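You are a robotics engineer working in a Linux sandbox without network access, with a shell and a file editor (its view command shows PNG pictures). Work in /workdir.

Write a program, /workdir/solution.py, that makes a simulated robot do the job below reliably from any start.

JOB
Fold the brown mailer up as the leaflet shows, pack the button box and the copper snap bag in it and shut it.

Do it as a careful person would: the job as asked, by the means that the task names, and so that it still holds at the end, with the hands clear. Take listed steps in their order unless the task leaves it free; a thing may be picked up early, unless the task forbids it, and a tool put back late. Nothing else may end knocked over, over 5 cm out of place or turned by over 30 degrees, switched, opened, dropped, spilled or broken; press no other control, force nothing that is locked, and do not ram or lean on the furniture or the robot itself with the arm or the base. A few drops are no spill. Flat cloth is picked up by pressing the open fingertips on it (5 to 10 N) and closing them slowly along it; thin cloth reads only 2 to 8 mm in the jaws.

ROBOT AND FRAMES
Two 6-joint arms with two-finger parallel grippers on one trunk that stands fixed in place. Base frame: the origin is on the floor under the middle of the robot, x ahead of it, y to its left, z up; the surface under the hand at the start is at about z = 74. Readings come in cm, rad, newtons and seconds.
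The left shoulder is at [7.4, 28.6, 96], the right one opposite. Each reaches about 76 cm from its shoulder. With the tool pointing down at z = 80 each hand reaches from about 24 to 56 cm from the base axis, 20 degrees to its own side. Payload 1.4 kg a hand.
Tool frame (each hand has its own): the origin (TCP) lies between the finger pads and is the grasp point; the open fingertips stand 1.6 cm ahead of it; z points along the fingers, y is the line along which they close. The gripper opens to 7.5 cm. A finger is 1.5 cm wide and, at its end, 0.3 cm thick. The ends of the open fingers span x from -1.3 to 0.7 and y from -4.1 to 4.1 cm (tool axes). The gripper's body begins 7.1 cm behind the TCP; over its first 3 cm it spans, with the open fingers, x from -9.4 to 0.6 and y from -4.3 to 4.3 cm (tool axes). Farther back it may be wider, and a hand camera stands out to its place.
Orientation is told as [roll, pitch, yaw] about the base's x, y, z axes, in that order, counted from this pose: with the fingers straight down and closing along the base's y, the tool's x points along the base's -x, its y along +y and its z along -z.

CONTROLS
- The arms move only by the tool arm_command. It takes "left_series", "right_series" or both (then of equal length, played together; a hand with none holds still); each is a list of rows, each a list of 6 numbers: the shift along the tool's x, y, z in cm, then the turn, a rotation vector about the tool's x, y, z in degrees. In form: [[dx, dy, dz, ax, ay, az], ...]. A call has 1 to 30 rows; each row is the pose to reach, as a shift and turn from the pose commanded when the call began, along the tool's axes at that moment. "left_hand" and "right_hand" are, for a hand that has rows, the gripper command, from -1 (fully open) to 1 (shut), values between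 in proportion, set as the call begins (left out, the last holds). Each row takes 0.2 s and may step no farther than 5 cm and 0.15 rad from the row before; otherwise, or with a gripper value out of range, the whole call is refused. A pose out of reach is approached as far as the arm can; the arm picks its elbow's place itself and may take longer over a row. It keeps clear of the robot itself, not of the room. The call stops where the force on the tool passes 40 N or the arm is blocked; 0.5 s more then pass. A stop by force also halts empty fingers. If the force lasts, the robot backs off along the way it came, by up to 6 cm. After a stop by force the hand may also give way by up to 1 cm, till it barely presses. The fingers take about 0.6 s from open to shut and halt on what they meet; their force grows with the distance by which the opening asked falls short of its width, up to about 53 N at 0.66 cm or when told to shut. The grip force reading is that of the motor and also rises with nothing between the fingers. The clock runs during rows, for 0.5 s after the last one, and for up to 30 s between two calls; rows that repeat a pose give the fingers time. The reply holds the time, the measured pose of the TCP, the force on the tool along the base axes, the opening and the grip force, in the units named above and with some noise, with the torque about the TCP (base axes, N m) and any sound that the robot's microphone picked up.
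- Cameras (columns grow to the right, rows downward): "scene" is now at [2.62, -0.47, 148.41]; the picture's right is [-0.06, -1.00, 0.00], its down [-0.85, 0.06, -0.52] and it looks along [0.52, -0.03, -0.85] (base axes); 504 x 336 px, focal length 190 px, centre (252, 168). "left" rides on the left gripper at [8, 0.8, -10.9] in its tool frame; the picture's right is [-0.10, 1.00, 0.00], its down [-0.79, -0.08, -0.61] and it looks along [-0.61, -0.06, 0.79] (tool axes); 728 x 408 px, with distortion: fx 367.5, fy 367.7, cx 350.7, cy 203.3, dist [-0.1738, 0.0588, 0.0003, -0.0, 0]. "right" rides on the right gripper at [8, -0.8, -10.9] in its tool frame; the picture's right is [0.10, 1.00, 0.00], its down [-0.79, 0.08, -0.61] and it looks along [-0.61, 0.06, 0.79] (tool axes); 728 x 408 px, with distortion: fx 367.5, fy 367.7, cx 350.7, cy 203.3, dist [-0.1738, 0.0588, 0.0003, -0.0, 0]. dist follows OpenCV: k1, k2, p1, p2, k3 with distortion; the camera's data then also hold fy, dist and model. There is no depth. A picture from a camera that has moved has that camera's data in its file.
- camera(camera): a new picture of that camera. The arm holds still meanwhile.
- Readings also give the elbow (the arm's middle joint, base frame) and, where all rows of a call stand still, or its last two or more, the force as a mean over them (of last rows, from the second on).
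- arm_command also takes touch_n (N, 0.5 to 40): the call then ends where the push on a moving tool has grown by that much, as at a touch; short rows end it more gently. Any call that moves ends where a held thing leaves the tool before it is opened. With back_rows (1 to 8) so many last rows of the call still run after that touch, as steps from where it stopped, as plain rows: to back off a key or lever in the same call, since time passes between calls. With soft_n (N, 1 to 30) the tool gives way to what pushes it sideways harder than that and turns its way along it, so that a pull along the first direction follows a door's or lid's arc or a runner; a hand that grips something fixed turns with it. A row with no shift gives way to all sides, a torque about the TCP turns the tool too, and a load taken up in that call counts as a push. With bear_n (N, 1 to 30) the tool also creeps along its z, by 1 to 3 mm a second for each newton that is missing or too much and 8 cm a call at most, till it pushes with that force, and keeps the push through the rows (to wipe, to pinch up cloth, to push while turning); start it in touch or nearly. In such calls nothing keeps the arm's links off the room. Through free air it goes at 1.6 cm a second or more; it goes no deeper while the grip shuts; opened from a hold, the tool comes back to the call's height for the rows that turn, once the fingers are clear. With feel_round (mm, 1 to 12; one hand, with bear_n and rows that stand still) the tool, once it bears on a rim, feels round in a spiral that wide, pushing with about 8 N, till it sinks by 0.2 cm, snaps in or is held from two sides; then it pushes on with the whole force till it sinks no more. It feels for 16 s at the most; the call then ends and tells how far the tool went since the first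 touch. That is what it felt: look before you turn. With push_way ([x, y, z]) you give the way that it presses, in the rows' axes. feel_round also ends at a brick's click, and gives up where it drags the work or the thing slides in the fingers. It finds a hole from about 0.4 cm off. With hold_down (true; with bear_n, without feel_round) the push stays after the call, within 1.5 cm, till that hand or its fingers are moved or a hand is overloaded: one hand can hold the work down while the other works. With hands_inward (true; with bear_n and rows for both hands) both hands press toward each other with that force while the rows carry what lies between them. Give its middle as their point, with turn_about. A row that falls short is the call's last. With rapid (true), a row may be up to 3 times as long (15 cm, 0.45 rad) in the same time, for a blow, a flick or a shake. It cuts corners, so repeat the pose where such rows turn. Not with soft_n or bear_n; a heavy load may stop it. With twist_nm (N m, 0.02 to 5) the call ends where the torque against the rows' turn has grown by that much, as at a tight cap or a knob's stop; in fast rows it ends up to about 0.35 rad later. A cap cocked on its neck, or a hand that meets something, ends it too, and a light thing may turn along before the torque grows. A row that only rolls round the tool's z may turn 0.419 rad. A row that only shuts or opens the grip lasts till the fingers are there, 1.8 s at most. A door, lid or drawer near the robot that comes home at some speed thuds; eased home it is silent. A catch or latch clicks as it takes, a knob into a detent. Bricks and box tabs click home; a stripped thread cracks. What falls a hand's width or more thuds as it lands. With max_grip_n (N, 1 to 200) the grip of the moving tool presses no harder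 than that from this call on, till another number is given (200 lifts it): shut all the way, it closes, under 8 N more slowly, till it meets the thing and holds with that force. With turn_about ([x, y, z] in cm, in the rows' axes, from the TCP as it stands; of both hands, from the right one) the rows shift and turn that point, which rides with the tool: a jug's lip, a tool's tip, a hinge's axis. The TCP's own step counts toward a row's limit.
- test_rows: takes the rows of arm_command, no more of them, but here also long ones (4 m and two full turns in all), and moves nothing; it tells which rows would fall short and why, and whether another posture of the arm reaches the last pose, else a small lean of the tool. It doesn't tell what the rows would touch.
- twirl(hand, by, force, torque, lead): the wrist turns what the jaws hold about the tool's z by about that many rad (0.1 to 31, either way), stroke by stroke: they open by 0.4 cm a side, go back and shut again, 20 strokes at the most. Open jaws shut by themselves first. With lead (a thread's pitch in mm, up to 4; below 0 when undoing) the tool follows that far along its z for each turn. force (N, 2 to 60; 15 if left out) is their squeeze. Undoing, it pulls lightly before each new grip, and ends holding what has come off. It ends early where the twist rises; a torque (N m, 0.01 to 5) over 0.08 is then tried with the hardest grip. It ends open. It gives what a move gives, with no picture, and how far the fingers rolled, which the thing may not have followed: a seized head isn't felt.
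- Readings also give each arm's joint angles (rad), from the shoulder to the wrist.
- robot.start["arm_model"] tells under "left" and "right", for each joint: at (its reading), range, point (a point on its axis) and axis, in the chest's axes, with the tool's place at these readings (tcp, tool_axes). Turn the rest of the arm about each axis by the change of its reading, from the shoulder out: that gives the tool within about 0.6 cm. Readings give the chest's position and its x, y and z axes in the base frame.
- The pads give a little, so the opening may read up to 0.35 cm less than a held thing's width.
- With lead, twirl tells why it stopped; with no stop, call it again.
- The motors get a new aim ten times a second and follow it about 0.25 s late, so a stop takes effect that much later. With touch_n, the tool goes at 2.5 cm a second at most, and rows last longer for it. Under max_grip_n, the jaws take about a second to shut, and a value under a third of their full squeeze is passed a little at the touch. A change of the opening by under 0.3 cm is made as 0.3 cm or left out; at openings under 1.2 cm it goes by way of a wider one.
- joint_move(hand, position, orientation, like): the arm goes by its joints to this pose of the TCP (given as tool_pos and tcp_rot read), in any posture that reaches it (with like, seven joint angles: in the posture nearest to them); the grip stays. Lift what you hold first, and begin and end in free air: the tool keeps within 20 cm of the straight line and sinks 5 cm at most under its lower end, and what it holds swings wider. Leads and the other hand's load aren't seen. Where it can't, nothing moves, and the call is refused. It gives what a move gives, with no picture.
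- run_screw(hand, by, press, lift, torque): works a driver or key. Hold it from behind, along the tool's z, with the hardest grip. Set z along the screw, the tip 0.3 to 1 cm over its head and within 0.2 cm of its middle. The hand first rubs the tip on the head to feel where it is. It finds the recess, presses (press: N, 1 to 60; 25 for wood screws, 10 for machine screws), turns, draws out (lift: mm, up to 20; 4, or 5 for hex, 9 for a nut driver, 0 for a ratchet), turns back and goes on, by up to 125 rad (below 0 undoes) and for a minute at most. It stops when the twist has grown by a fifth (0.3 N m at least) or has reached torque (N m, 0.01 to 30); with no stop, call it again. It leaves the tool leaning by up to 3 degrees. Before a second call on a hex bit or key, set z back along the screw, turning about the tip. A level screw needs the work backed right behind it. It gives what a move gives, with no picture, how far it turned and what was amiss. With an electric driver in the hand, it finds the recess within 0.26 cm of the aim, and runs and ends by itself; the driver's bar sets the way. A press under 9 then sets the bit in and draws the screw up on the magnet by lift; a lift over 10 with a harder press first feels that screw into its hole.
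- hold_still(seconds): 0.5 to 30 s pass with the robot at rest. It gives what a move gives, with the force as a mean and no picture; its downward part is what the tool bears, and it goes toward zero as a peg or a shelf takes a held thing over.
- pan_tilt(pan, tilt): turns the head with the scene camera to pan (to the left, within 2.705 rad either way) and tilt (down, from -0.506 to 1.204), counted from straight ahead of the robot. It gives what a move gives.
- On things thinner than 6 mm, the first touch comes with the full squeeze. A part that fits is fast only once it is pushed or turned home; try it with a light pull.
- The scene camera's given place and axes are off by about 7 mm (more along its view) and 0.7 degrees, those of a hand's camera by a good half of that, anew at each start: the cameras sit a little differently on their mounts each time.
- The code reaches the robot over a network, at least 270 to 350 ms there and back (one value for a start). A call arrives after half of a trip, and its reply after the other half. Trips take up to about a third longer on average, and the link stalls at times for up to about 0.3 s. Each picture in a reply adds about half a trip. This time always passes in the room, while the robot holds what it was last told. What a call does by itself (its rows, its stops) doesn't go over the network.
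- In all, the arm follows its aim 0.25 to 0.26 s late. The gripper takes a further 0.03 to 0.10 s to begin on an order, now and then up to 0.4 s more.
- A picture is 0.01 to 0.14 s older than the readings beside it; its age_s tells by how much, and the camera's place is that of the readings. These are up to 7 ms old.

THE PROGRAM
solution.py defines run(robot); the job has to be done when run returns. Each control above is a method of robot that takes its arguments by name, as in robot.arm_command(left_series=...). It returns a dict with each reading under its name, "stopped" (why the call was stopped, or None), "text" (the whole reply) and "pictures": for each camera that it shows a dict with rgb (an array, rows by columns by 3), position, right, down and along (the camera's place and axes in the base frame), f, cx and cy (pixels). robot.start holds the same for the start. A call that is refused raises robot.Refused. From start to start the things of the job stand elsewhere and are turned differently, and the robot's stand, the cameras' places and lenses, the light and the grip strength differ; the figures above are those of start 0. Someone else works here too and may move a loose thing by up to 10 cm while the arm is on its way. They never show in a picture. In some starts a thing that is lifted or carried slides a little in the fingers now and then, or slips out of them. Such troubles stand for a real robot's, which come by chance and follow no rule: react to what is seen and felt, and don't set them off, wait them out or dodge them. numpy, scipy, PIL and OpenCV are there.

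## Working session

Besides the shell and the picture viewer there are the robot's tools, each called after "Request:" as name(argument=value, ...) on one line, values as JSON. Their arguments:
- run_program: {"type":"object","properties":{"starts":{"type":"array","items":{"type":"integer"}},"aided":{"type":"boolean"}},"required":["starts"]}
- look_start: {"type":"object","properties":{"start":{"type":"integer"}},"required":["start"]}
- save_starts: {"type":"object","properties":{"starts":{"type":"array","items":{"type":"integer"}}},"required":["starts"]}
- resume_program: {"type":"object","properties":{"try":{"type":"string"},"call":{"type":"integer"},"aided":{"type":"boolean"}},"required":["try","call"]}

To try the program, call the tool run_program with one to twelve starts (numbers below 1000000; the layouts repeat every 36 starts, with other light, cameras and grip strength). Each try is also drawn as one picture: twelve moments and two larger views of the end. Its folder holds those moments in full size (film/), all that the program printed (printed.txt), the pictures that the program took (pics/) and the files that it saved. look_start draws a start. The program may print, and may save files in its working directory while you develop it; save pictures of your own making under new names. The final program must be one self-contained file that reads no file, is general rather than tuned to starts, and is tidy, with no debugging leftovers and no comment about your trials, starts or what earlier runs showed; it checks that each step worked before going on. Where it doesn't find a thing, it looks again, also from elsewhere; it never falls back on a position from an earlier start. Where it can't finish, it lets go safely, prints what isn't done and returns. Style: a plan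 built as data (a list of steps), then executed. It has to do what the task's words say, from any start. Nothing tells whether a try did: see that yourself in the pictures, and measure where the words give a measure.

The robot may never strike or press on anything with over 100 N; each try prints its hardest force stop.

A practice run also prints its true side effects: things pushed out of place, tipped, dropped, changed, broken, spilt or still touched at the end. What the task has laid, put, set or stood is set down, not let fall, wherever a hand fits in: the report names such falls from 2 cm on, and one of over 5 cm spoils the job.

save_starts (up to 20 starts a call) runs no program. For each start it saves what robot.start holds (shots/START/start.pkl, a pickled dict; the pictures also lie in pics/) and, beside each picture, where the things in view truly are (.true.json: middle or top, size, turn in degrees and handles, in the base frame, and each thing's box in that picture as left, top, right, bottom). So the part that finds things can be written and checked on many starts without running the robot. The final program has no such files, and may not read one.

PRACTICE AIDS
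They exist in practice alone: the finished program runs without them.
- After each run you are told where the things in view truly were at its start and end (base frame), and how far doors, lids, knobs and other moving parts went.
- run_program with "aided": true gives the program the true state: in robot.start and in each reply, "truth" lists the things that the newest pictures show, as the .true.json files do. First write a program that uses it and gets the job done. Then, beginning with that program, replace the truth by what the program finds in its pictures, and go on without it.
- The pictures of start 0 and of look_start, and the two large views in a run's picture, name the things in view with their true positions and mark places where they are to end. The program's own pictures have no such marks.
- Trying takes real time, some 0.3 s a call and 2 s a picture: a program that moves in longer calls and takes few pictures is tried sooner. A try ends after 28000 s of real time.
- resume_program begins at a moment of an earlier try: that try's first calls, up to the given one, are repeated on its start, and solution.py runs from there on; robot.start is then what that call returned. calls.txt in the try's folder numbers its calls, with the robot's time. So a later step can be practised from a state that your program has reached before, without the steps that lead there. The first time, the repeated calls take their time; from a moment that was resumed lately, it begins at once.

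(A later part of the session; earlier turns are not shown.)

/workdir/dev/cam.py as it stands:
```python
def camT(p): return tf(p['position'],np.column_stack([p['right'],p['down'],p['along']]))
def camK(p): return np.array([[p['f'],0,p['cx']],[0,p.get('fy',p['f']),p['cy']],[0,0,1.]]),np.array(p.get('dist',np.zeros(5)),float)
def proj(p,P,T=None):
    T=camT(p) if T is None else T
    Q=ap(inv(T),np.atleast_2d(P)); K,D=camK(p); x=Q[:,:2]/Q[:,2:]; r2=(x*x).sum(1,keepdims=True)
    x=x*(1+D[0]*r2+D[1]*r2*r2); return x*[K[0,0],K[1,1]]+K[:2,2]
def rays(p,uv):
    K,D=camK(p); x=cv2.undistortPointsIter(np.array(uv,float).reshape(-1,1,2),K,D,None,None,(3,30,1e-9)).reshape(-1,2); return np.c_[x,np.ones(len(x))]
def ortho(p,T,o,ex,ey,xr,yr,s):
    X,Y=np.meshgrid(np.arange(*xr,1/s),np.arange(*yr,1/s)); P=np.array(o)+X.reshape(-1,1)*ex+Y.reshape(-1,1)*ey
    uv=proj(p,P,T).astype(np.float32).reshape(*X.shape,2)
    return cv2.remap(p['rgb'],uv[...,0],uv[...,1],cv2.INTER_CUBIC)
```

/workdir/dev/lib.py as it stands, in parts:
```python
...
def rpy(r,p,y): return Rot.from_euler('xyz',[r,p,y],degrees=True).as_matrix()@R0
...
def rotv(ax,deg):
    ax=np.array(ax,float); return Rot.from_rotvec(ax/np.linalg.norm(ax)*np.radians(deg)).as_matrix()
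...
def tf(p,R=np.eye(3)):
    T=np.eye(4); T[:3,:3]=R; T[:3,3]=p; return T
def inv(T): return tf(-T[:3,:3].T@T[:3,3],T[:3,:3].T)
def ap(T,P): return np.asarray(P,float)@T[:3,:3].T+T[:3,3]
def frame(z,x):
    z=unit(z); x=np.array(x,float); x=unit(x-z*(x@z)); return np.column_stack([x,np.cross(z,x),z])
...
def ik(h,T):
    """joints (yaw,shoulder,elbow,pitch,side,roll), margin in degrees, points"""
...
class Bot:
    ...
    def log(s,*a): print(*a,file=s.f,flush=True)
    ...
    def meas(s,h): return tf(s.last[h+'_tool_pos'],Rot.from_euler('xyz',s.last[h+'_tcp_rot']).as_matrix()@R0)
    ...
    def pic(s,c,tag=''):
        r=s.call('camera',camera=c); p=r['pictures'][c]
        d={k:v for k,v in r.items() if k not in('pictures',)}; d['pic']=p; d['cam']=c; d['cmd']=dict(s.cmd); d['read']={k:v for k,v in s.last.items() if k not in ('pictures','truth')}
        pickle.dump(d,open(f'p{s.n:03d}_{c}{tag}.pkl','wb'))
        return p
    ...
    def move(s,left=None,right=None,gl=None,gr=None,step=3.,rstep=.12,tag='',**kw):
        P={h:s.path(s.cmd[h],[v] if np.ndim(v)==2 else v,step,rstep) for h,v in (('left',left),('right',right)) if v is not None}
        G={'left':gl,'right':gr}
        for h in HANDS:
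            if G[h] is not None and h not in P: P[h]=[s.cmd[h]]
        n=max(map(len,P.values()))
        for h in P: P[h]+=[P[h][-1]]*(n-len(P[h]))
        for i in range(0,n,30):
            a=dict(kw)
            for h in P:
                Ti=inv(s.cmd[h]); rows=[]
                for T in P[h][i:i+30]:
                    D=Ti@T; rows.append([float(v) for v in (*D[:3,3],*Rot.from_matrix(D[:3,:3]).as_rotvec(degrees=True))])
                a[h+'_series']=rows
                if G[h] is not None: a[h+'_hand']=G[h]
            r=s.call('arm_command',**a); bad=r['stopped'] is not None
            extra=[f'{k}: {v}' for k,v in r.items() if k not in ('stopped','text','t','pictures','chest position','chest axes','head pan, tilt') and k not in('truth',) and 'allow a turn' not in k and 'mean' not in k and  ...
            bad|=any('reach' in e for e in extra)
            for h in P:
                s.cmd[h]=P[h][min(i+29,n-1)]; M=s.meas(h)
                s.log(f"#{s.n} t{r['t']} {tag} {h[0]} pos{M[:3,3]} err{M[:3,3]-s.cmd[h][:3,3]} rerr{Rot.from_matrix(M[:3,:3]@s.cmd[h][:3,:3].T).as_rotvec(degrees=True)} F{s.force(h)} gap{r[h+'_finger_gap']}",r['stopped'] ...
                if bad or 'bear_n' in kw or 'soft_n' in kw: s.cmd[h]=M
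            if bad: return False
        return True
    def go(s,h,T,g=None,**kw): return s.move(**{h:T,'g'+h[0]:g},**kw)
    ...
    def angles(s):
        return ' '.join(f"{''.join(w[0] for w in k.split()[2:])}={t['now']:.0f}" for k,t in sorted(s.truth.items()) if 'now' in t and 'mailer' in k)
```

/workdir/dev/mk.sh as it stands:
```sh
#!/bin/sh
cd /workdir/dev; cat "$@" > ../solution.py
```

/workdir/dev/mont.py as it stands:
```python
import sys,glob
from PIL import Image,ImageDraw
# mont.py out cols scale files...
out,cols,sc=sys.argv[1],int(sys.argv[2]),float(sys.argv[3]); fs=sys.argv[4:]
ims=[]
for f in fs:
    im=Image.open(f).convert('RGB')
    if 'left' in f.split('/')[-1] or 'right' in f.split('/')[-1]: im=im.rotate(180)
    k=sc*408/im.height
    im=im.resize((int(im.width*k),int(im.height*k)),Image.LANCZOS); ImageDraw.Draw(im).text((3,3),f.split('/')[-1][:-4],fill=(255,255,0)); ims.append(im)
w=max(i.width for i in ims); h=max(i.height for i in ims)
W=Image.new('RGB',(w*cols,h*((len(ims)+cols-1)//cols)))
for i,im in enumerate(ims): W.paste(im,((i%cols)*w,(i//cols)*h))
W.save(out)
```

View /workdir/v/a.png

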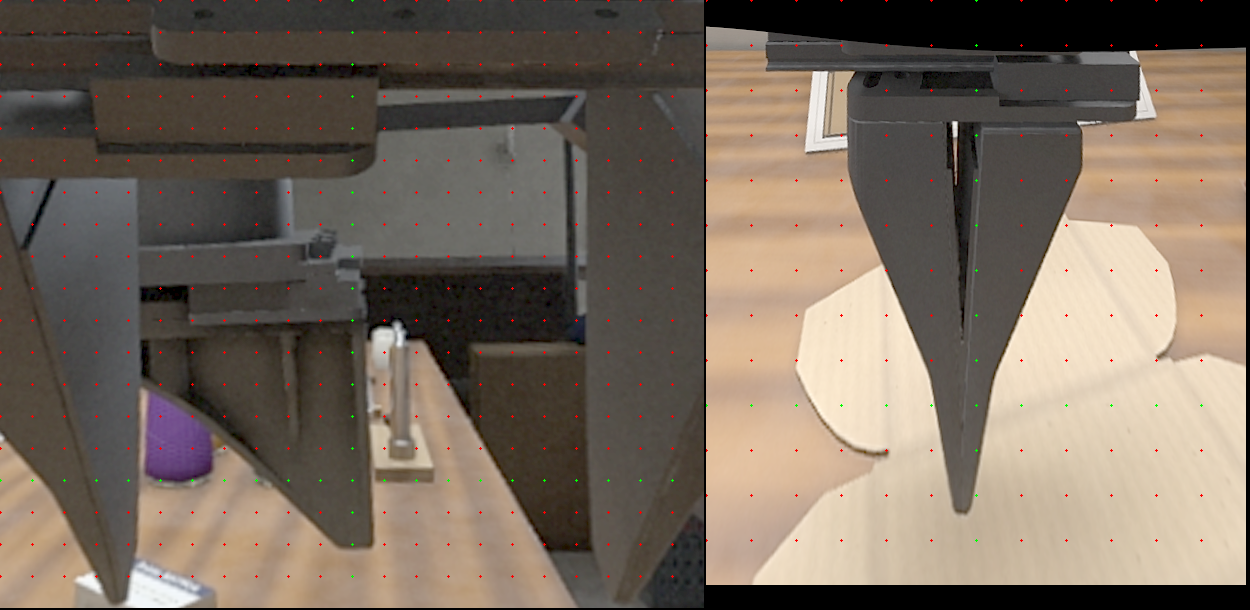

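```bash
cd /workdir/dev; cat > e1.py <<'E'
def run(robot):
    b=Bot(robot)
    b.move(left=tf([30,35,95],rpy(0,0,0)),right=tf([30,-15,95],rpy(0,0,0)),gl=1,gr=1)
    for p,r in (([34,0,98],(0,5,0)),([42,-5,92],(0,0,0)),([30,-12,88],(0,20,0)),([28,0,88],(0,20,0)),([45,-12,84],(0,0,0)),([47,-3,84],(0,0,20)),([32,-2,86],(0,0,-60))):
        T=tf(p,rpy(*r)); b.log(ik('right',T)[1]); b.go('right',T); b.pic('right')
    b.go('right',tf([30,-35,95],rpy(0,0,0))); b.pic('scene')
    for p,r in (([34,2,98],(0,5,0)),([36,12,88],(0,10,0)),([45,5,86],(0,0,0))):
        T=tf(p,rpy(*r)); b.log(ik('left',T)[1]); b.go('left',T); b.pic('left')
E
./mk.sh lib.py e1.py
```

```text
(no output)
```

Request:
run_program(starts=[21], aided=true)

```text
start 21: the program ran to its end; ended at 33 s after 23 calls; force stops 0; side effects: none; picture: runs/006_start21/film.png
truly, at the start (base frame, cm): brown mailer middle [36.0, 1.3, 74.1], turned -105.0 degrees; button box middle [47.9, -27.6, 74.9], turned 140.0 degrees; brown mailer inside top [36.4, 1.2, 74.3], turned -105.0 degrees; copper snap bag middle [57.6, 23.5, 74.9], turned 25.0 degrees; brown mailer right inner wall middle [31.2, -16.7, 74.1], turned to -0.0 degrees (shut 90.0, open 0.0); brown mailer right wall top middle [32.1, -13.5, 74.1], turned to -0.0 degrees (shut 90.0, open 0.0); brown mailer right outer wall middle [32.9, -10.2, 74.1], turned to -0.0 degrees (shut 90.0, open 0.0); brown mailer right back ear middle [41.0, -11.2, 74.1], turned to 0.0 degrees (shut 90.0, open 0.0); brown mailer right front ear middle [25.4, -7.0, 74.1], turned to -0.0 degrees (shut 90.0, open 0.0); brown mailer right lid wing middle [49.1, -12.5, 74.1], turned to 0.0 degrees (shut 90.0, open 0.0); brown mailer back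 wall middle [43.9, -0.8, 74.1], turned to -0.0 degrees (shut 90.0, open 0.0); brown mailer front wall middle [28.1, 3.4, 74.1], turned to 0.0 degrees (shut 90.0, open 0.0); brown mailer lid middle [51.7, -2.9, 74.1], turned to -0.0 degrees (shut 90.0, open 0.0); brown mailer tuck flap middle [59.1, -4.8, 74.1], turned to -0.0 degrees (shut 90.0, open 0.0); brown mailer left back ear middle [46.5, 9.6, 74.1], turned to 0.0 degrees (shut 90.0, open 0.0); brown mailer left outer wall middle [39.0, 12.8, 74.1], turned to -0.0 degrees (shut 90.0, open 0.0)
truly, at the end (base frame, cm): brown mailer middle [36.0, 1.3, 74.1], turned -105.0 degrees; button box middle [47.9, -27.6, 74.9], turned 140.0 degrees; brown mailer inside top [36.4, 1.2, 74.3], turned -105.0 degrees; copper snap bag middle [57.6, 23.5, 74.9], turned 25.0 degrees; brown mailer back wall middle [43.9, -0.8, 74.1], turned to -0.0 degrees (shut 90.0, open 0.0); brown mailer left back ear middle [46.5, 9.6, 74.1], turned to 0.0 degrees (shut 90.0, open 0.0); brown mailer left lid wing middle [54.2, 6.7, 74.1], turned to 0.0 degrees (shut 90.0, open 0.0); brown mailer lid middle [51.7, -2.9, 74.1], turned to -0.0 degrees (shut 90.0, open 0.0); brown mailer left outer wall middle [39.0, 12.8, 74.1], turned to -0.0 degrees (shut 90.0, open 0.0); brown mailer left wall top middle [39.9, 16.1, 74.1], turned to -0.0 degrees (shut 90.0, open 0.0); brown mailer left inner wall middle [40.8, 19.3, 74.1], turned to -0.0 degrees (shut 90.0, open 0.0); brown mailer right back ear middle [41.0, -11.2, 74.1], turned to 0.0 degrees (shut 90.0, open 0.0); brown mailer front wall middle [28.1, 3.4, 74.1], turned to 0.0 degrees (shut 90.0, open 0.0); brown mailer tuck flap middle [59.1, -4.8, 74.1], turned to -0.0 degrees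 (shut 90.0, open 0.0); brown mailer left front ear middle [31.0, 13.8, 74.1], turned to -0.0 degrees (shut 90.0, open 0.0); brown mailer right lid wing middle [49.1, -12.5, 74.1], turned to 0.0 degrees (shut 90.0, open 0.0)
truly, parts that move: brown mailer right inner wall turns from 90 (shut) to 0 (open) degrees: -0 at the start, -0 to -0 on the way, -0 at the end; brown mailer right wall top turns from 90 (shut) to 0 (open) degrees: -0 at the start, -0 to -0 on the way, -0 at the end; brown mailer right outer wall turns from 90 (shut) to 0 (open) degrees: -0 at the start, -0 to -0 on the way, -0 at the end; brown mailer right back ear turns from 90 (shut) to 0 (open) degrees: 0 at the start, 0 to 0 on the way, 0 at the end; brown mailer right front ear turns from 90 (shut) to 0 (open) degrees: -0 at the start, -0 to -0 on the way, -0 at the end; brown mailer right lid wing turns from 90 (shut) to 0 (open) degrees: 0 at the start, 0 to 0 on the way, 0 at the end; brown mailer back wall turns from 90 (shut) to 0 (open) degrees: -0 at the start, -0 to -0 on the way, -0 at the end; brown mailer front wall turns from 90 (shut) to 0 (open) degrees: 0 at the start, 0 to 0 on the way, 0 at the end
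```

```bash
cd /workdir; cat runs/006_start21/log.txt | cut -c1-200 | grep -v "^\[" ; cat > dev/t2.py <<'E'
exec(open('dev/lib.py').read()); exec(open('dev/cam.py').read())
from PIL import Image,ImageDraw
import glob
M=tf([36,1.3,74.3],rotv([0,0,1],-105.1))
fs=sorted(glob.glob('runs/006_start21/p0*.pkl'))
W=Image.new('RGB',(4*400,3*360))
for i,f in enumerate(fs):
    p=pickle.load(open(f,'rb'))['pic']
    im=Image.fromarray(ortho(p,inv(M)@camT(p),[0,0,0],np.array([1,0,0]),np.array([0,-1,0]),(-25,25),(-30,15),8)); d=ImageDraw.Draw(im)
    d.rectangle([(25-8.8)*8,(30-5.15)*8,(25+8.8)*8,(30+5.15)*8],outline=(0,255,0)); d.text((2,2),f[-14:])
    W.paste(im,(i%4*400,i//4*360))
W.save('v/a.png')
E
python3 dev/t2.py
```

```text
#1 t1.7  l pos[30.01 35.13 95.19] err[0.01 0.13 0.19] rerr[ 0.29 -0.23 -0.11] F[2.1 1.5 1.9] gap0.0 
#1 t1.7  r pos[ 30.16 -15.    94.95] err[ 0.16  0.   -0.05] rerr[0.23 0.52 0.11] F[3.9 0.1 0. ] gap0.0 
#2 t3.7  r pos[33.19 -3.44 97.57] err[-0.81 -3.44 -0.43] rerr[ 0.12 -1.91  0.11] F[-7.9 -7.1 -3.4] gap0.0  right hand out of reach, approached as far as the arm can: row 5 (row 5: joint 4 at its end (
#4 t6.0  r pos[41.44 -4.55 91.96] err[-0.56  0.45 -0.04] rerr[ 0.23  0.8  -0.  ] F[-5.6 -3.3 -0.6] gap0.0 
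#6 t8.5  r pos[ 29.85 -11.62  87.55] err[-0.15  0.38 -0.45] rerr[-0.85  1.32  0.04] F[6.  3.  0.1] gap0.0 
#8 t10.8  r pos[28.03  0.12 87.91] err[ 0.03  0.12 -0.09] rerr[0.27 0.23 0.02] F[-4.2 -5.5 -1.2] gap0.0 
#10 t13.9  r pos[ 44.42 -11.49  84.04] err[-0.58  0.51  0.04] rerr[ 0.17  0.92 -0.29] F[-4.  -1.3 -0.5] gap0.0 
#12 t16.2  r pos[47.57 -3.53 83.95] err[ 0.57 -0.53 -0.05] rerr[ 2.27 -2.51 -3.75] F[-3.6 -2.5 -1.5] gap0.0  right hand out of reach, approached as far as the arm can: row 4 (row 4: joint 4 at its end
#14 t20.0  r pos[31.02 -2.85 86.09] err[-0.98 -0.85  0.09] rerr[-2.65  3.3   0.5 ] F[ 4.5  2.7 -0.4] gap0.0 
#16 t23.8  r pos[ 29.59 -35.13  96.27] err[-0.41 -0.13  1.27] rerr[-1.84  3.78  0.29] F[-1.2  1.2 -1.5] gap0.0 
#18 t27.6  l pos[33.69  5.1  97.66] err[-0.31  3.1  -0.34] rerr[-0.11 -1.1   0.01] F[-4.3  3.4 -2.8] gap0.0  left hand out of reach, approached as far as the arm can: row 12 (row 12: joint 4 at its en
#20 t30.0  l pos[35.86 11.54 88.38] err[-0.14 -0.46  0.38] rerr[-0.11 -0.6   0.31] F[ 1.4 -1.2  1.8] gap0.0 
#22 t32.4  l pos[45.    4.71 86.47] err[ 0.   -0.29  0.47] rerr[-0.8   0.   -0.11] F[-7.8  5.  -1.1] gap0.0 
```

View /workdir/v/a.png

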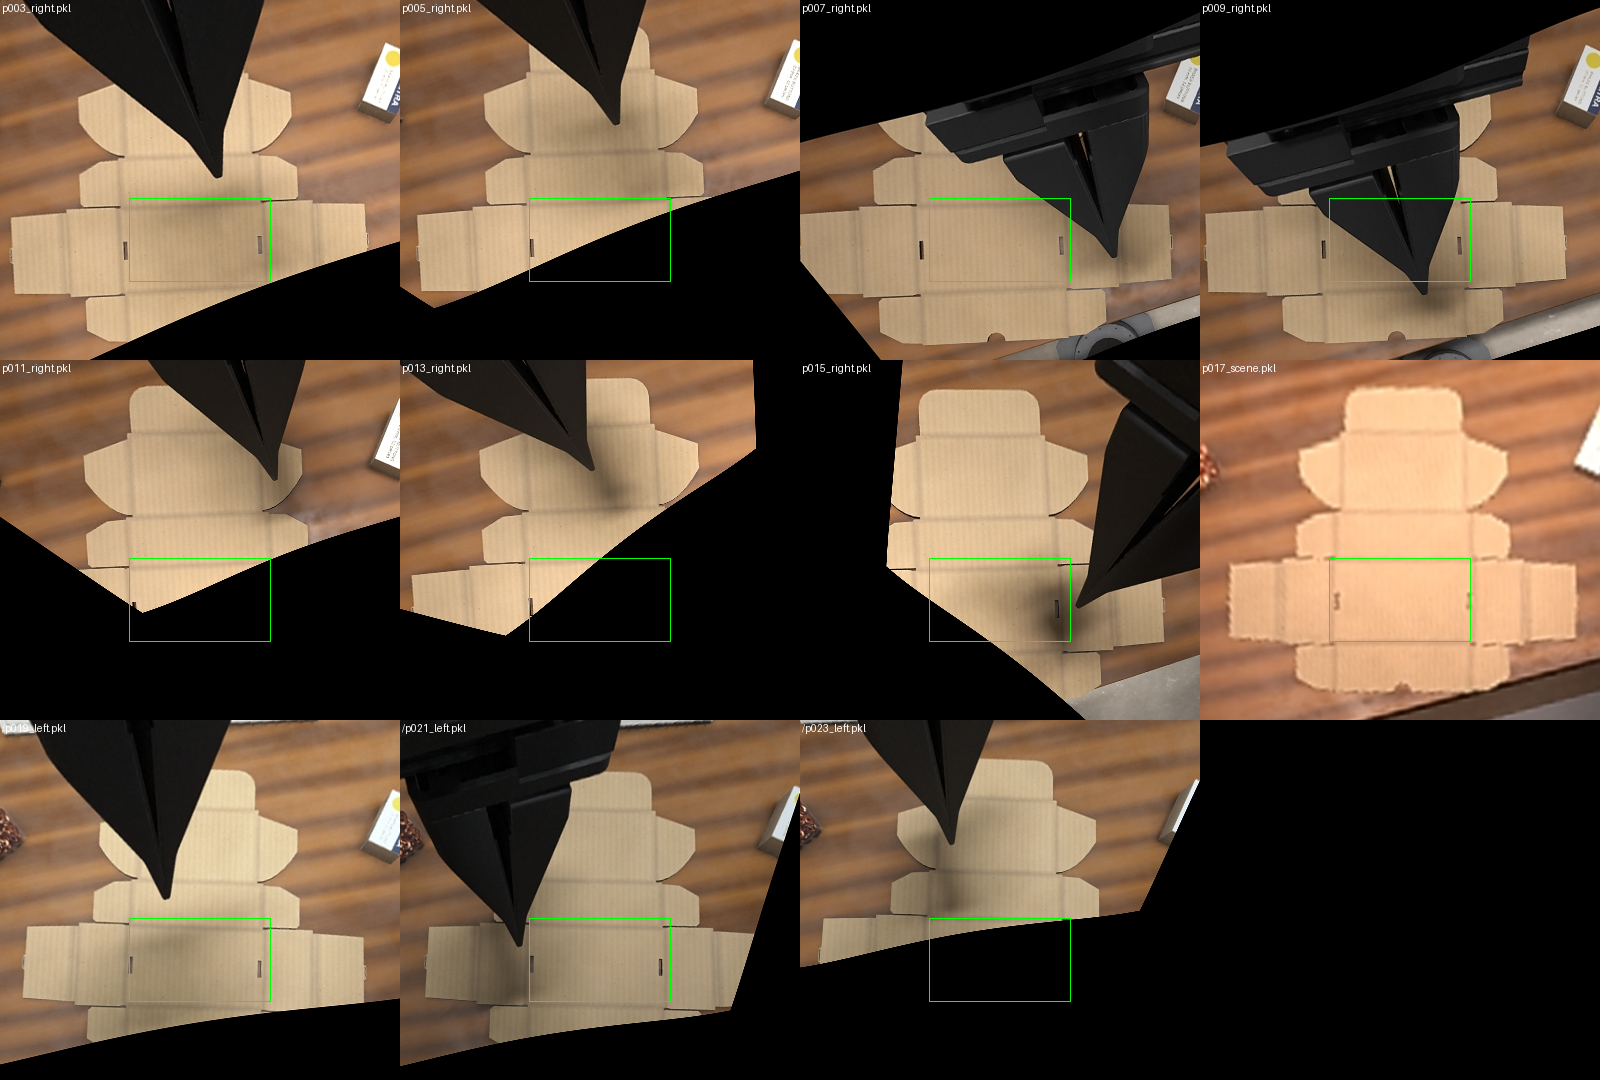

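```bash
cd /workdir; cat > dev/t3.py <<'E'
exec(open('dev/lib.py').read()); exec(open('dev/cam.py').read())
from PIL import Image,ImageDraw
from scipy.optimize import least_squares
from scipy.ndimage import map_coordinates,gaussian_filter
import glob,sys
half=[(1.1,-11.1),(8.4,-11.1),(11.2,-10.95),(13.1,-9.5),(13.1,-5.5),None,(13.5,-5.15),(15.6,-5.15),None,(15.7,-4.85),(21.6,-4.85),(21.6,-1.2),None,(21.6,1.2),(21.6,4.85),(15.7,4.85),None,(15.6,5.15),(13.5,5.15),None,(13.1,5.5),(13.1,9.5),(11.2,10.95),None,(13,16.5),(13,19),(8,20.9),None,(7.3,21.5),(7.3,25),None,(5.3,26.6),(0,26.6)]
if len(sys.argv)>1: half=eval(open(sys.argv[1]).read())
P=[];N=[]
for a,c in zip(half,half[1:]):
    if a and c:
        a,c=np.array(a),np.array(c); L=np.linalg.norm(c-a); t=(c-a)/L
        for k in np.arange(.3,L-.2,.4):
            for s in (1,-1): q=a+t*k; P.append([s*q[0],q[1],0]); N.append([s*t[1],-t[0],0])
P=np.array(P);N=np.array(N)
M=tf([36,1.3,74.3],rotv([0,0,1],-105.1))
def fit(p,T):
    g=gaussian_filter(p['rgb'].astype(float)[...,1],.8)
    for rng in (2,1.2,.6,.3,.2):
        ts=np.linspace(-rng,rng,41); Q=P[:,None]+ts[None,:,None]*N[:,None]
        uv=proj(p,Q.reshape(-1,3),T); v=map_coordinates(g,uv.T[::-1],order=1,cval=np.nan).reshape(len(P),-1)
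        d=v[:,:-2]-v[:,2:]; d[(v[:,2:]<45)]=0; ok=np.isfinite(d).all(1)&(np.nanmin(v,1)>35); k=np.nan_to_num(d).argmax(1); ok&=np.nan_to_num(d).max(1)>2
        tgt=uv.reshape(len(P),-1,2)[np.arange(len(P)),k+1][ok]
        tg=np.c_[-N[:,1],N[:,0],N[:,2]]; e=proj(p,P+tg*.1,T)-proj(p,P,T); n=np.c_[e[:,1],-e[:,0]]; n=(n/np.linalg.norm(n,axis=1,keepdims=True))[ok]
        f=lambda x: T@tf(x[:3],Rot.from_rotvec(x[3:]).as_matrix())
        r=least_squares(lambda x:np.r_[((proj(p,P[ok],f(x))-tgt)*n).sum(1),x[:3],x[3:]*10],np.zeros(6),loss='cauchy',f_scale=rng*3)
        T=f(r.x)
    return T,np.median(np.abs(r.fun)),ok.sum()
fs=sorted(glob.glob('runs/006_start21/p0*.pkl')); ims=[]
for f in fs:
    d=pickle.load(open(f,'rb')); p=d['pic']; T0=inv(M)@camT(p); T,e,n=fit(p,T0)
    D=M@T@inv(camT(p)); tcp=np.array(d['read'].get(d['cam']+'_tool_pos',[36,0,74]))
    print(f[-14:],round(e,2),n,'dtcp',ap(D,tcp)-tcp,'rot',Rot.from_matrix(D[:3,:3]).as_rotvec(degrees=True))
    if 'scene' in f: continue
    a=ortho(p,T,[0,0,0],np.array([1,0,0]),np.array([0,-1,0]),(-24,24),(-28,13),30).astype(np.float32); a[a[...,0]<60]=np.nan; ims+=[a]
import warnings; warnings.simplefilter('ignore')
im=np.nan_to_num(np.nanmedian(ims,0)).astype(np.uint8)
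im=Image.fromarray(im); d=ImageDraw.Draw(im)
for x in range(-24,24):
    for y in range(-28,13): u,v=(x+24)*30,(y+28)*30; d.ellipse([u-1,v-1,u+1,v+1],fill=(0,0,255) if x%5 and y%5 else (255,0,0))
for q in P: u,v=(q[0]+24)*30,(28-q[1])*30; d.point([u,v],fill=(0,255,0))
im.save('v/a.png')
E
python3 dev/t3.py
```

```text
p003_right.pkl 0.47 160 dtcp [ 0.38 -0.33 -0.44] rot [-1.68 -0.43 -2.66]
p005_right.pkl 0.37 117 dtcp [ 0.73 -1.   -0.6 ] rot [ 0.25  0.57 -1.52]
p007_right.pkl 0.6 155 dtcp [ 0.58  0.47 -0.18] rot [-3.5   0.56 -2.79]
p009_right.pkl 0.87 184 dtcp [ 1.05  0.21 -0.45] rot [-3.36  0.49 -3.13]
p011_right.pkl 0.36 62 dtcp [ 0.43  0.42 -0.11] rot [-2.48  0.53 -3.6 ]
p013_right.pkl 0.42 82 dtcp [ 0.31 -0.7  -0.84] rot [-0.6   0.68 -2.34]
p015_right.pkl 0.45 109 dtcp [ 1.59 -0.66  0.  ] rot [-1.78  2.01 -3.96]
p017_scene.pkl 0.27 38 dtcp [0.34 0.25 0.12] rot [-0.11 -0.42  0.27]
/p019_left.pkl 0.5 158 dtcp [-1.28 -0.69  0.42] rot [-0.86 -3.9   2.08]
/p021_left.pkl 0.75 85 dtcp [ 1.61 -2.45  2.11] rot [4.81 6.43 2.34]
/p023_left.pkl 0.6 97 dtcp [-0.98 -0.81  0.32] rot [ 0.19 -3.44  1.94]/workdir/dev/t3.py:21: RuntimeWarning: All-NaN slice encountered
  d=v[:,:-2]-v[:,2:]; d[(v[:,2:]<45)]=0; ok=np.isfinite(d).all(1)&(np.nanmin(v,1)>35); k=np.nan_to_num(d).argmax(1); ok&=np.nan_to_num(d).max(1)>2
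```

View /workdir/v/a.png

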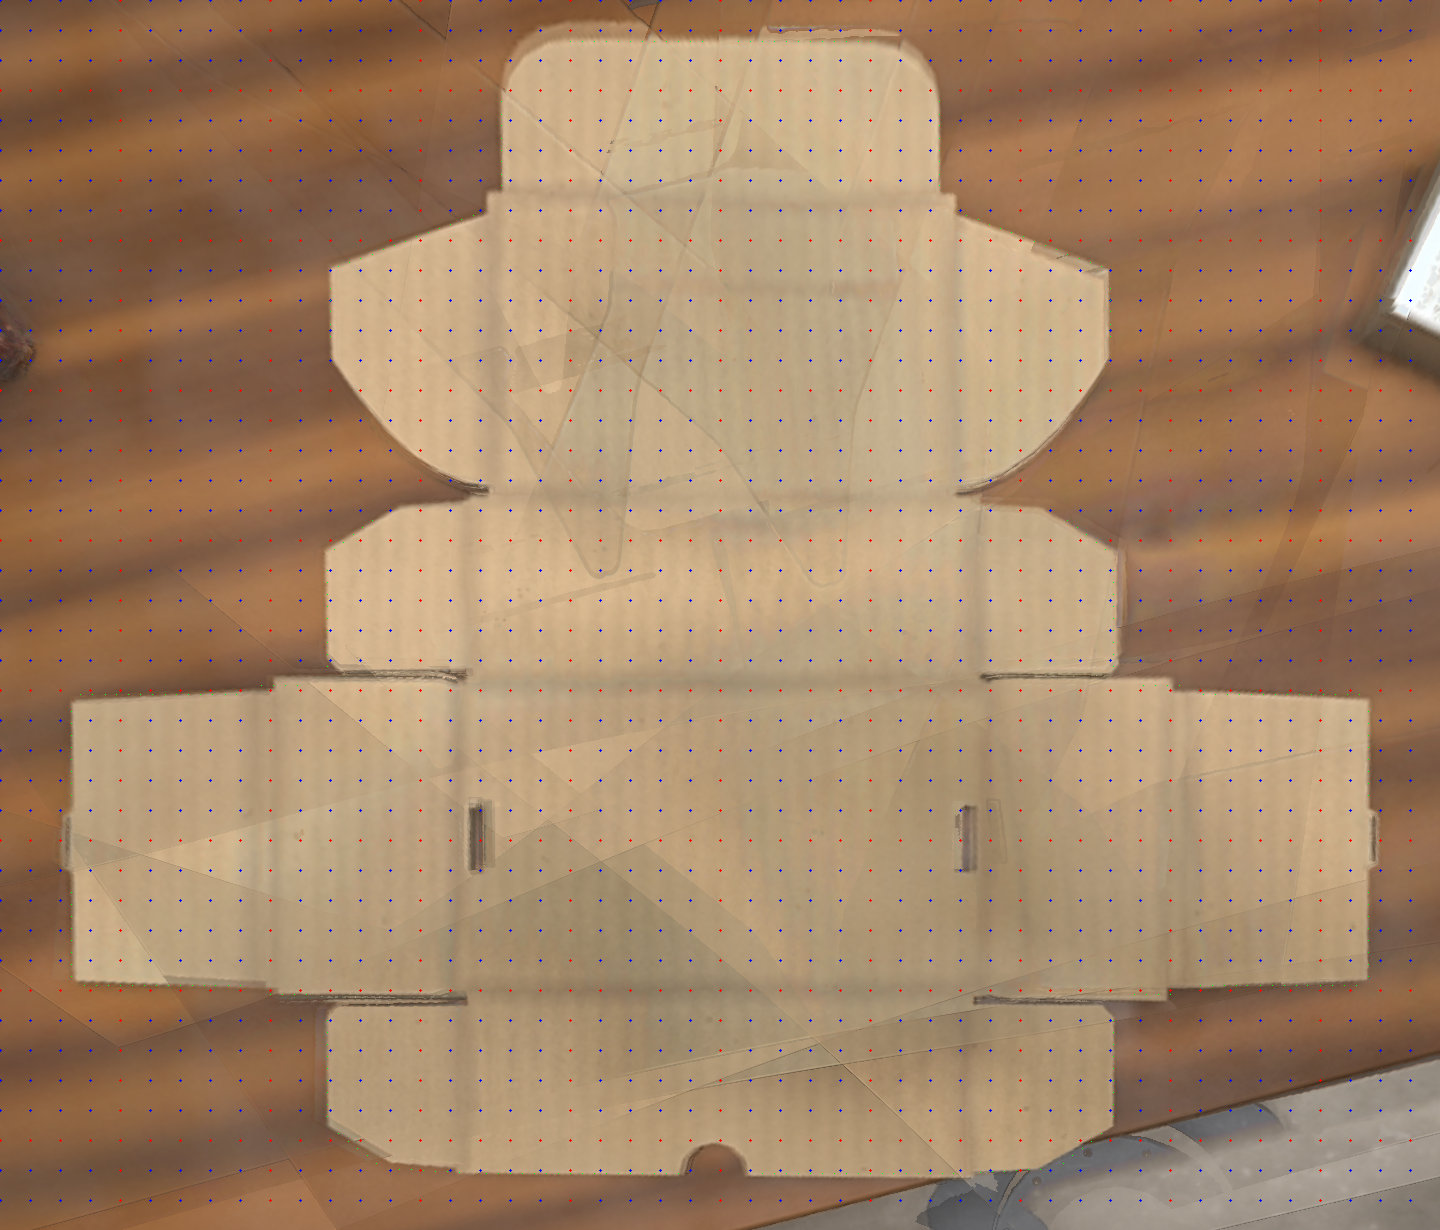

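```bash
cd /workdir/dev; cat > e2.py <<'E'
def run(robot):
    b=Bot(robot)
    M=tf([36,1.3,74.0],rotv([0,0,1],-105.1))
    OFF={'left':np.array([-1.1,-.75,.35]),'right':np.array([.6,.3,-.2])}
    def P(h,p,z,x,tip=(0,0,1.6)):
        R=M[:3,:3]@frame(z,x); T=tf(ap(M,p)-R@np.array(tip)-OFF[h],R); m=ik(h,T)[1]
        if m.min()<1: b.log('limit',m)
        return T
    def look(tag):
        b.pic('scene'); b.log(tag,b.angles(),b.truth['brown mailer']['centre'],b.truth['brown mailer']['yaw'])
    b.move(left=P('left',[-5,0,4],[.3,0,-1],[0,-1,0]),right=P('right',[23,2.5,4],[-1,0,-1],[0,-1,0],(0,-3.75,1.6)),gl=1,gr=-1)
    b.go('left',P('left',[-5,0,-1],[.3,0,-1],[0,-1,0]),touch_n=8,step=.5,tag='hold')
    b.go('left',[b.cmd['left']]*4,bear_n=12,hold_down=True)
    R=lambda p:P('right',p,[-1,0,-1],[0,-1,0],(0,-3.75,1.6))
    b.pic('right')
    b.go('right',R([23,2.5,-1.5]),touch_n=4,step=.3,tag='table')
    z=(inv(M)@b.meas('right')@np.array([0,-3.75,1.6,1]))[2]+OFF['right'][2]; b.log('z',z)
    b.pic('right')
    for u in (22.3,21.6,21,20.3,19.5,18.5):
        b.go('right',R([u,2.5,z-.3]),step=.3,tag=f'u{u}'); look('')
    b.pic('right')
    for h in (.5,1.5,3):
        b.go('right',R([18.5,2.5,z+h]),step=.3,tag=f'h{h}'); look('')
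    b.pic('right')
E
./mk.sh lib.py e2.py
```

```text
(no output)
```

Request:
run_program(starts=[21], aided=true)

```text
start 21: the program ran to its end; ended at 36 s after 26 calls; force stops 1, the hardest at 40 N; side effects: none; picture: runs/007_start21/film.png
truly, at the start (base frame, cm): brown mailer middle [36.0, 1.3, 74.1], turned -105.0 degrees; button box middle [47.9, -27.6, 74.9], turned 140.0 degrees; brown mailer inside top [36.4, 1.2, 74.3], turned -105.0 degrees; copper snap bag middle [57.6, 23.5, 74.9], turned 25.0 degrees; brown mailer right inner wall middle [31.2, -16.7, 74.1], turned to -0.0 degrees (shut 90.0, open 0.0); brown mailer right wall top middle [32.1, -13.5, 74.1], turned to -0.0 degrees (shut 90.0, open 0.0); brown mailer right outer wall middle [32.9, -10.2, 74.1], turned to -0.0 degrees (shut 90.0, open 0.0); brown mailer right back ear middle [41.0, -11.2, 74.1], turned to 0.0 degrees (shut 90.0, open 0.0); brown mailer right front ear middle [25.4, -7.0, 74.1], turned to -0.0 degrees (shut 90.0, open 0.0); brown mailer right lid wing middle [49.1, -12.5, 74.1], turned to 0.0 degrees (shut 90.0, open 0.0); brown mailer back wall middle [43.9, -0.8, 74.1], turned to -0.0 degrees (shut 90.0, open 0.0); brown mailer front wall middle [28.1, 3.4, 74.1], turned to 0.0 degrees (shut 90.0, open 0.0); brown mailer lid middle [51.7, -2.9, 74.1], turned to -0.0 degrees (shut 90.0, open 0.0); brown mailer tuck flap middle [59.1, -4.8, 74.1], turned to -0.0 degrees (shut 90.0, open 0.0); brown mailer left back ear middle [46.5, 9.6, 74.1], turned to 0.0 degrees (shut 90.0, open 0.0); brown mailer left outer wall middle [39.0, 12.8, 74.1], turned to -0.0 degrees (shut 90.0, open 0.0)
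truly, at the end (base frame, cm): brown mailer middle [36.5, 3.3, 74.1], turned -105.0 degrees; button box middle [47.9, -27.6, 74.9], turned 140.0 degrees; brown mailer inside top [36.9, 3.2, 74.3], turned -105.0 degrees; copper snap bag middle [57.6, 23.5, 74.9], turned 25.0 degrees; brown mailer right inner wall middle [31.8, -14.7, 74.2], turned to 0.4 degrees (shut 90.0, open 0.0); brown mailer left outer wall middle [39.6, 14.8, 74.2], turned to 0.0 degrees (shut 90.0, open 0.0); brown mailer right wall top middle [32.6, -11.5, 74.2], turned to 0.2 degrees (shut 90.0, open 0.0); brown mailer back wall middle [44.5, 1.2, 74.1], turned to -0.0 degrees (shut 90.0, open 0.0); brown mailer left back ear middle [47.1, 11.6, 74.2], turned to 0.0 degrees (shut 90.0, open 0.0); brown mailer right outer wall middle [33.5, -8.2, 74.2], turned to 0.0 degrees (shut 90.0, open 0.0); brown mailer front wall middle [28.6, 5.4, 74.2], turned to 0.1 degrees (shut 90.0, open 0.0); brown mailer left wall top middle [40.4, 18.1, 74.2], turned to -0.0 degrees (shut 90.0, open 0.0); brown mailer left front ear middle [31.5, 15.7, 74.2], turned to 0.0 degrees (shut 90.0, open 0.0); brown mailer right back ear middle [41.6, -9.2, 74.2], turned to 0.0 degrees (shut 90.0, open 0.0); brown mailer left inner wall middle [41.3, 21.3, 74.2], turned to -0.0 degrees (shut 90.0, open 0.0); brown mailer right front ear middle [26.0, -5.1, 74.2], turned to -0.0 degrees (shut 90.0, open 0.0)
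truly, parts that move: brown mailer right inner wall turns from 90 (shut) to 0 (open) degrees: -0 at the start, -0 to 0.4 on the way, 0.4 at the end; brown mailer right wall top turns from 90 (shut) to 0 (open) degrees: -0 at the start, -0 to 0.2 on the way, 0.2 at the end; brown mailer right outer wall turns from 90 (shut) to 0 (open) degrees: -0 at the start, -0 to -0 on the way, 0 at the end; brown mailer right back ear turns from 90 (shut) to 0 (open) degrees: 0 at the start, 0 to 0 on the way, 0 at the end; brown mailer right front ear turns from 90 (shut) to 0 (open) degrees: -0 at the start, -0 to -0 on the way, -0 at the end; brown mailer right lid wing turns from 90 (shut) to 0 (open) degrees: 0 at the start, 0 to 0 on the way, 0 at the end; brown mailer back wall turns from 90 (shut) to 0 (open) degrees: -0 at the start, -0 to -0 on the way, -0 at the end; brown mailer front wall turns from 90 (shut) to 0 (open) degrees: 0 at the start, 0 to 0.1 on the way, 0.1 at the end
```

```bash
cd /workdir; cat runs/007_start21/log.txt | cut -c1-330; python3 dev/mont.py v/a.png 2 1 $(ls runs/007_start21/pics/*_right.png | tail -3) $(ls runs/007_start21/pics/*_scene.png | tail -1)
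```

```text
#1 t3.9  l pos[38.26  7.82 79.33] err[-0.26  0.5   0.15] rerr[ 0.88  0.3  -0.03] F[-5.2  3.4  1.1] gap0.0 
#1 t3.9  r pos[ 32.59 -20.38  82.21] err[0.37 0.01 0.23] rerr[-0.52 -0.51 -0.09] F[ 0.6 -0.3  0.7] gap7.49 
#2 t7.1 hold l pos[38.91  7.47 75.83] err[0.39 0.15 1.65] rerr[ 0.18 -0.52  0.09] F[ 0.4 -0.3  1.4] gap0.0 stopped in row 10 (left hand): the force on the tool changed by as much as was asked; the commanded pose now lies on the row's line, as far along as the tool got stopped in row 10 (left hand): the force on the tool changed 
#3 t8.8  l pos[38.87  7.4  75.8 ] err[-0.04 -0.07 -0.03] rerr[0.01 0.06 0.  ] F[-4.2  4.8  7.4] gap0.0 
#5 t13.7 table r pos[ 32.82 -20.42  77.97] err[ 0.6  -0.03  1.49] rerr[-0.54 -0.8  -0.09] F[-0.1  0.5  1.2] gap7.49 stopped in row 18 (right hand): the force on the tool changed by as much as was asked; the commanded pose now lies on the row's line, as far along as the tool got stopped in row 18 (right hand): the force on the to
z -0.0042763239149049
#7 t15.8 u22.3 r pos[ 32.84 -20.26  77.95] err[ 0.44 -0.55  0.27] rerr[-0.29 -0.33 -0.71] F[ 1.  -5.2  4. ] gap7.49 
 bw=0 fw=0 lbe=0 lfe=0 liw=-0 llw=0 low=0 lwt=-0 l=-0 rbe=-0 rfe=-0 riw=-0 rlw=0 row=-0 rwt=-0 tf=-0 [36.0, 1.3, 74.1] -105.0
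#9 t17.7 u21.6 r pos[ 32.9  -20.1   77.95] err[ 0.32 -1.06  0.27] rerr[-0.65  0.31 -1.8 ] F[  1.6 -10.4   5.7] gap7.49 
 bw=0 fw=0 lbe=0 lfe=0 liw=-0 llw=0 low=0 lwt=-0 l=-0 rbe=-0 rfe=-0 riw=-0 rlw=0 row=-0 rwt=-0 tf=-0 [36.0, 1.3, 74.1] -105.0
#11 t19.7 u21 r pos[ 33.03 -19.87  77.97] err[ 0.29 -1.41  0.29] rerr[-1.5   0.25 -1.86] F[ 0.6  0.3 -0.2] gap7.49 stopped in row 2 (right hand): the force on the tool passed its limit at 40 N (the readings are from after the stop); the commanded pose is now the measured one stops so far: 1, the hardest at 40 N stopped in row 2 
 bw=0 fw=0 lbe=0 lfe=0 liw=-0 llw=0 low=0 lwt=-0 l=-0 rbe=-0 rfe=-0 riw=-0 rlw=0 row=0 rwt=-0 tf=-0 [36.0, 1.3, 74.1] -105.0
#13 t22.7 u20.3 r pos[ 33.19 -18.4   77.99] err[ 0.27 -0.62  0.31] rerr[-0.65 -0.53 -0.83] F[-2.3 -4.5  5.6] gap7.49  stops so far: 1, the hardest at 40 N
 bw=0 fw=0 lbe=0 lfe=0 liw=-0 llw=0 low=0 lwt=-0 l=-0 rbe=0 rfe=-0 riw=0 rlw=0 row=-0 rwt=0 tf=-0 [36.0, 1.4, 74.1] -105.0
#15 t24.8 u19.5 r pos[ 33.1  -17.74  77.97] err[-0.03 -0.73  0.29] rerr[-0.54  0.27 -0.83] F[-2.5 -4.8  5.2] gap7.49  stops so far: 1, the hardest at 40 N
 bw=0 fw=0 lbe=0 lfe=0 liw=-0 llw=0 low=0 lwt=-0 l=-0 rbe=0 rfe=-0 riw=0 rlw=0 row=-0 rwt=0 tf=-0 [36.2, 2.0, 74.1] -105.0
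#17 t27.0 u18.5 r pos[ 33.19 -16.88  77.98] err[-0.2  -0.84  0.3 ] rerr[-0.66  0.72 -1.  ] F[-3.6 -5.4  6.3] gap7.49  stops so far: 1, the hardest at 40 N
 bw=0 fw=0 lbe=0 lfe=0 liw=-0 llw=0 low=0 lwt=-0 l=-0 rbe=0 rfe=-0 riw=0 rlw=0 row=-0 rwt=0 tf=-0 [36.4, 2.8, 74.1] -104.0
#20 t29.6 h0.5 r pos[ 33.18 -16.5   78.07] err[-0.21 -0.46 -0.41] rerr[-0.57  0.39 -0.43] F[ 0.2 -1.9 -1. ] gap7.49  stops so far: 1, the hardest at 40 N
 bw=-0 fw=0 lbe=0 lfe=0 liw=-0 llw=0 low=0 lwt=-0 l=-0 rbe=0 rfe=-0 riw=0 rlw=0 row=0 rwt=0 tf=-0 [36.5, 3.1, 74.1] -104.0
#22 t31.9 h1.5 r pos[ 33.08 -16.29  78.91] err[-0.31 -0.25 -0.57] rerr[-0.47  0.54 -0.2 ] F[ 0.7 -0.5 -2.1] gap7.49  stops so far: 1, the hardest at 40 N
 bw=-0 fw=0 lbe=0 lfe=0 liw=-0 llw=0 low=0 lwt=-0 l=-0 rbe=0 rfe=-0 riw=0 rlw=0 row=0 rwt=0 tf=-0 [36.5, 3.3, 74.1] -105.0
#24 t34.3 h3 r pos[ 33.11 -16.3   80.42] err[-0.28 -0.26 -0.56] rerr[-0.47  0.54 -0.2 ] F[ 0.  -0.3 -2.9] gap7.49  stops so far: 1, the hardest at 40 N
 bw=-0 fw=0 lbe=0 lfe=0 liw=-0 llw=0 low=0 lwt=-0 l=-0 rbe=0 rfe=-0 riw=0 rlw=0 row=0 rwt=0 tf=-0 [36.5, 3.3, 74.1] -105.0
```

View /workdir/v/a.png

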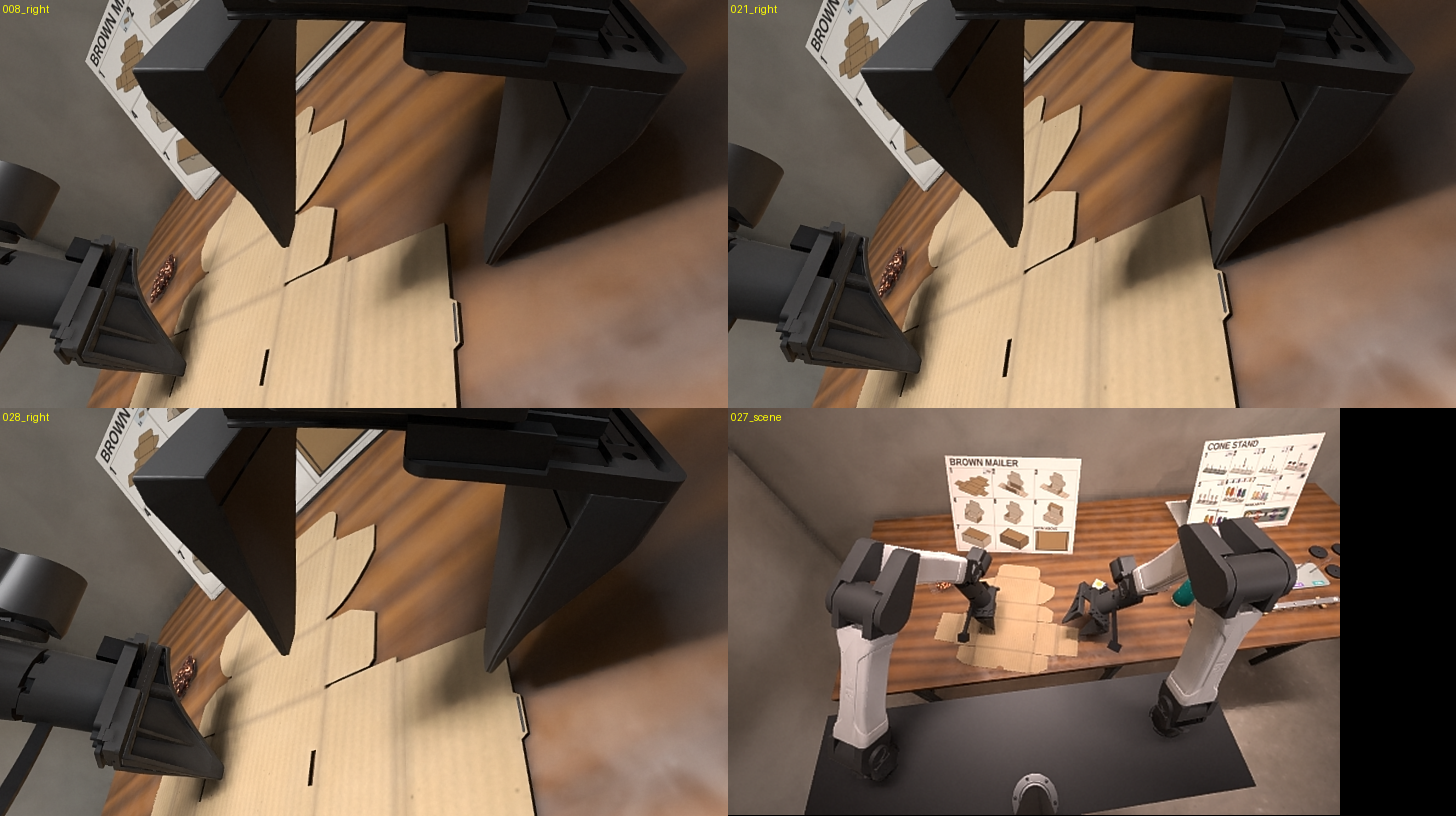

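```bash
cd /workdir/dev; python3 - <<'E'
s=open('lib.py').read()
s=s.replace("""gap{r[h+'_finger_gap']}",r['stopped'] or '',*extra)""","""gap{r[h+'_finger_gap']}",(r['stopped'] or '')[:80],*[e[:150] for e in extra if not e.startswith('stop')])""")
s=s.replace("""if 'now' in t and 'mailer' in k)""","""if 'now' in t and 'mailer' in k and abs(t['now'])>=.5)""")
open('lib.py','w').write(s)
E
cat > e2.py <<'E'
def run(robot):
    b=Bot(robot)
    M=tf([36,1.3,74.0],rotv([0,0,1],-105.1))
    OFF={'left':np.array([-1.1,-.75,.35]),'right':np.array([.6,.3,-.2])}
    def P(h,p,z,x,tip=(0,0,1.6)):
        R=M[:3,:3]@frame(z,x); T=tf(ap(M,p)-R@np.array(tip)-OFF[h],R); m=ik(h,T)[1]
        if m.min()<1: b.log('limit',m)
        return T
    def look(tag=''):
        b.log('     ',tag,b.angles(),b.truth['brown mailer']['centre'],b.truth['brown mailer']['yaw'],'tip',tipm())
    tipm=lambda:ap(inv(M),ap(b.meas('right'),[0,-3.75,1.6])+OFF['right'])
    b.move(left=P('left',[-5,0,4],[.3,0,-1],[0,-1,0]),right=P('right',[23,2.5,4],[-1,0,-1],[0,-1,0],(0,-3.75,1.6)),gl=1,gr=-1)
    b.go('left',P('left',[-5,0,-1],[.3,0,-1],[0,-1,0]),touch_n=8,step=.5,tag='hold')
    b.go('left',[b.cmd['left']]*4,bear_n=15,hold_down=True)
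    b.pic('right')
    for tilt in (45,25,60):
        R=lambda p:P('right',p,[-np.sin(np.radians(tilt)),0,-np.cos(np.radians(tilt))],[0,-1,0],(0,-3.75,1.6))
        b.go('right',R([23,2.5,2]))
        b.go('right',R([23,2.5,-1.5]),touch_n=3,step=.3,tag='table')
        z=tipm()[2]; b.log('z',z)
        b.go('right',R([19,2.5,z+.02]),touch_n=5,step=.3,tag='edge'); look()
        u=tipm()[0]
        for h in (.3,.7,1.2,2,3):
            b.go('right',R([u-.5-h*h/12,2.5,z+h]),step=.3,tag=f'h{h}'); look('')
        b.pic('right'); look('pic')
        b.go('right',R([25,2.5,z+3])); look('free')
E
./mk.sh lib.py e2.py
```

```text
(no output)
```

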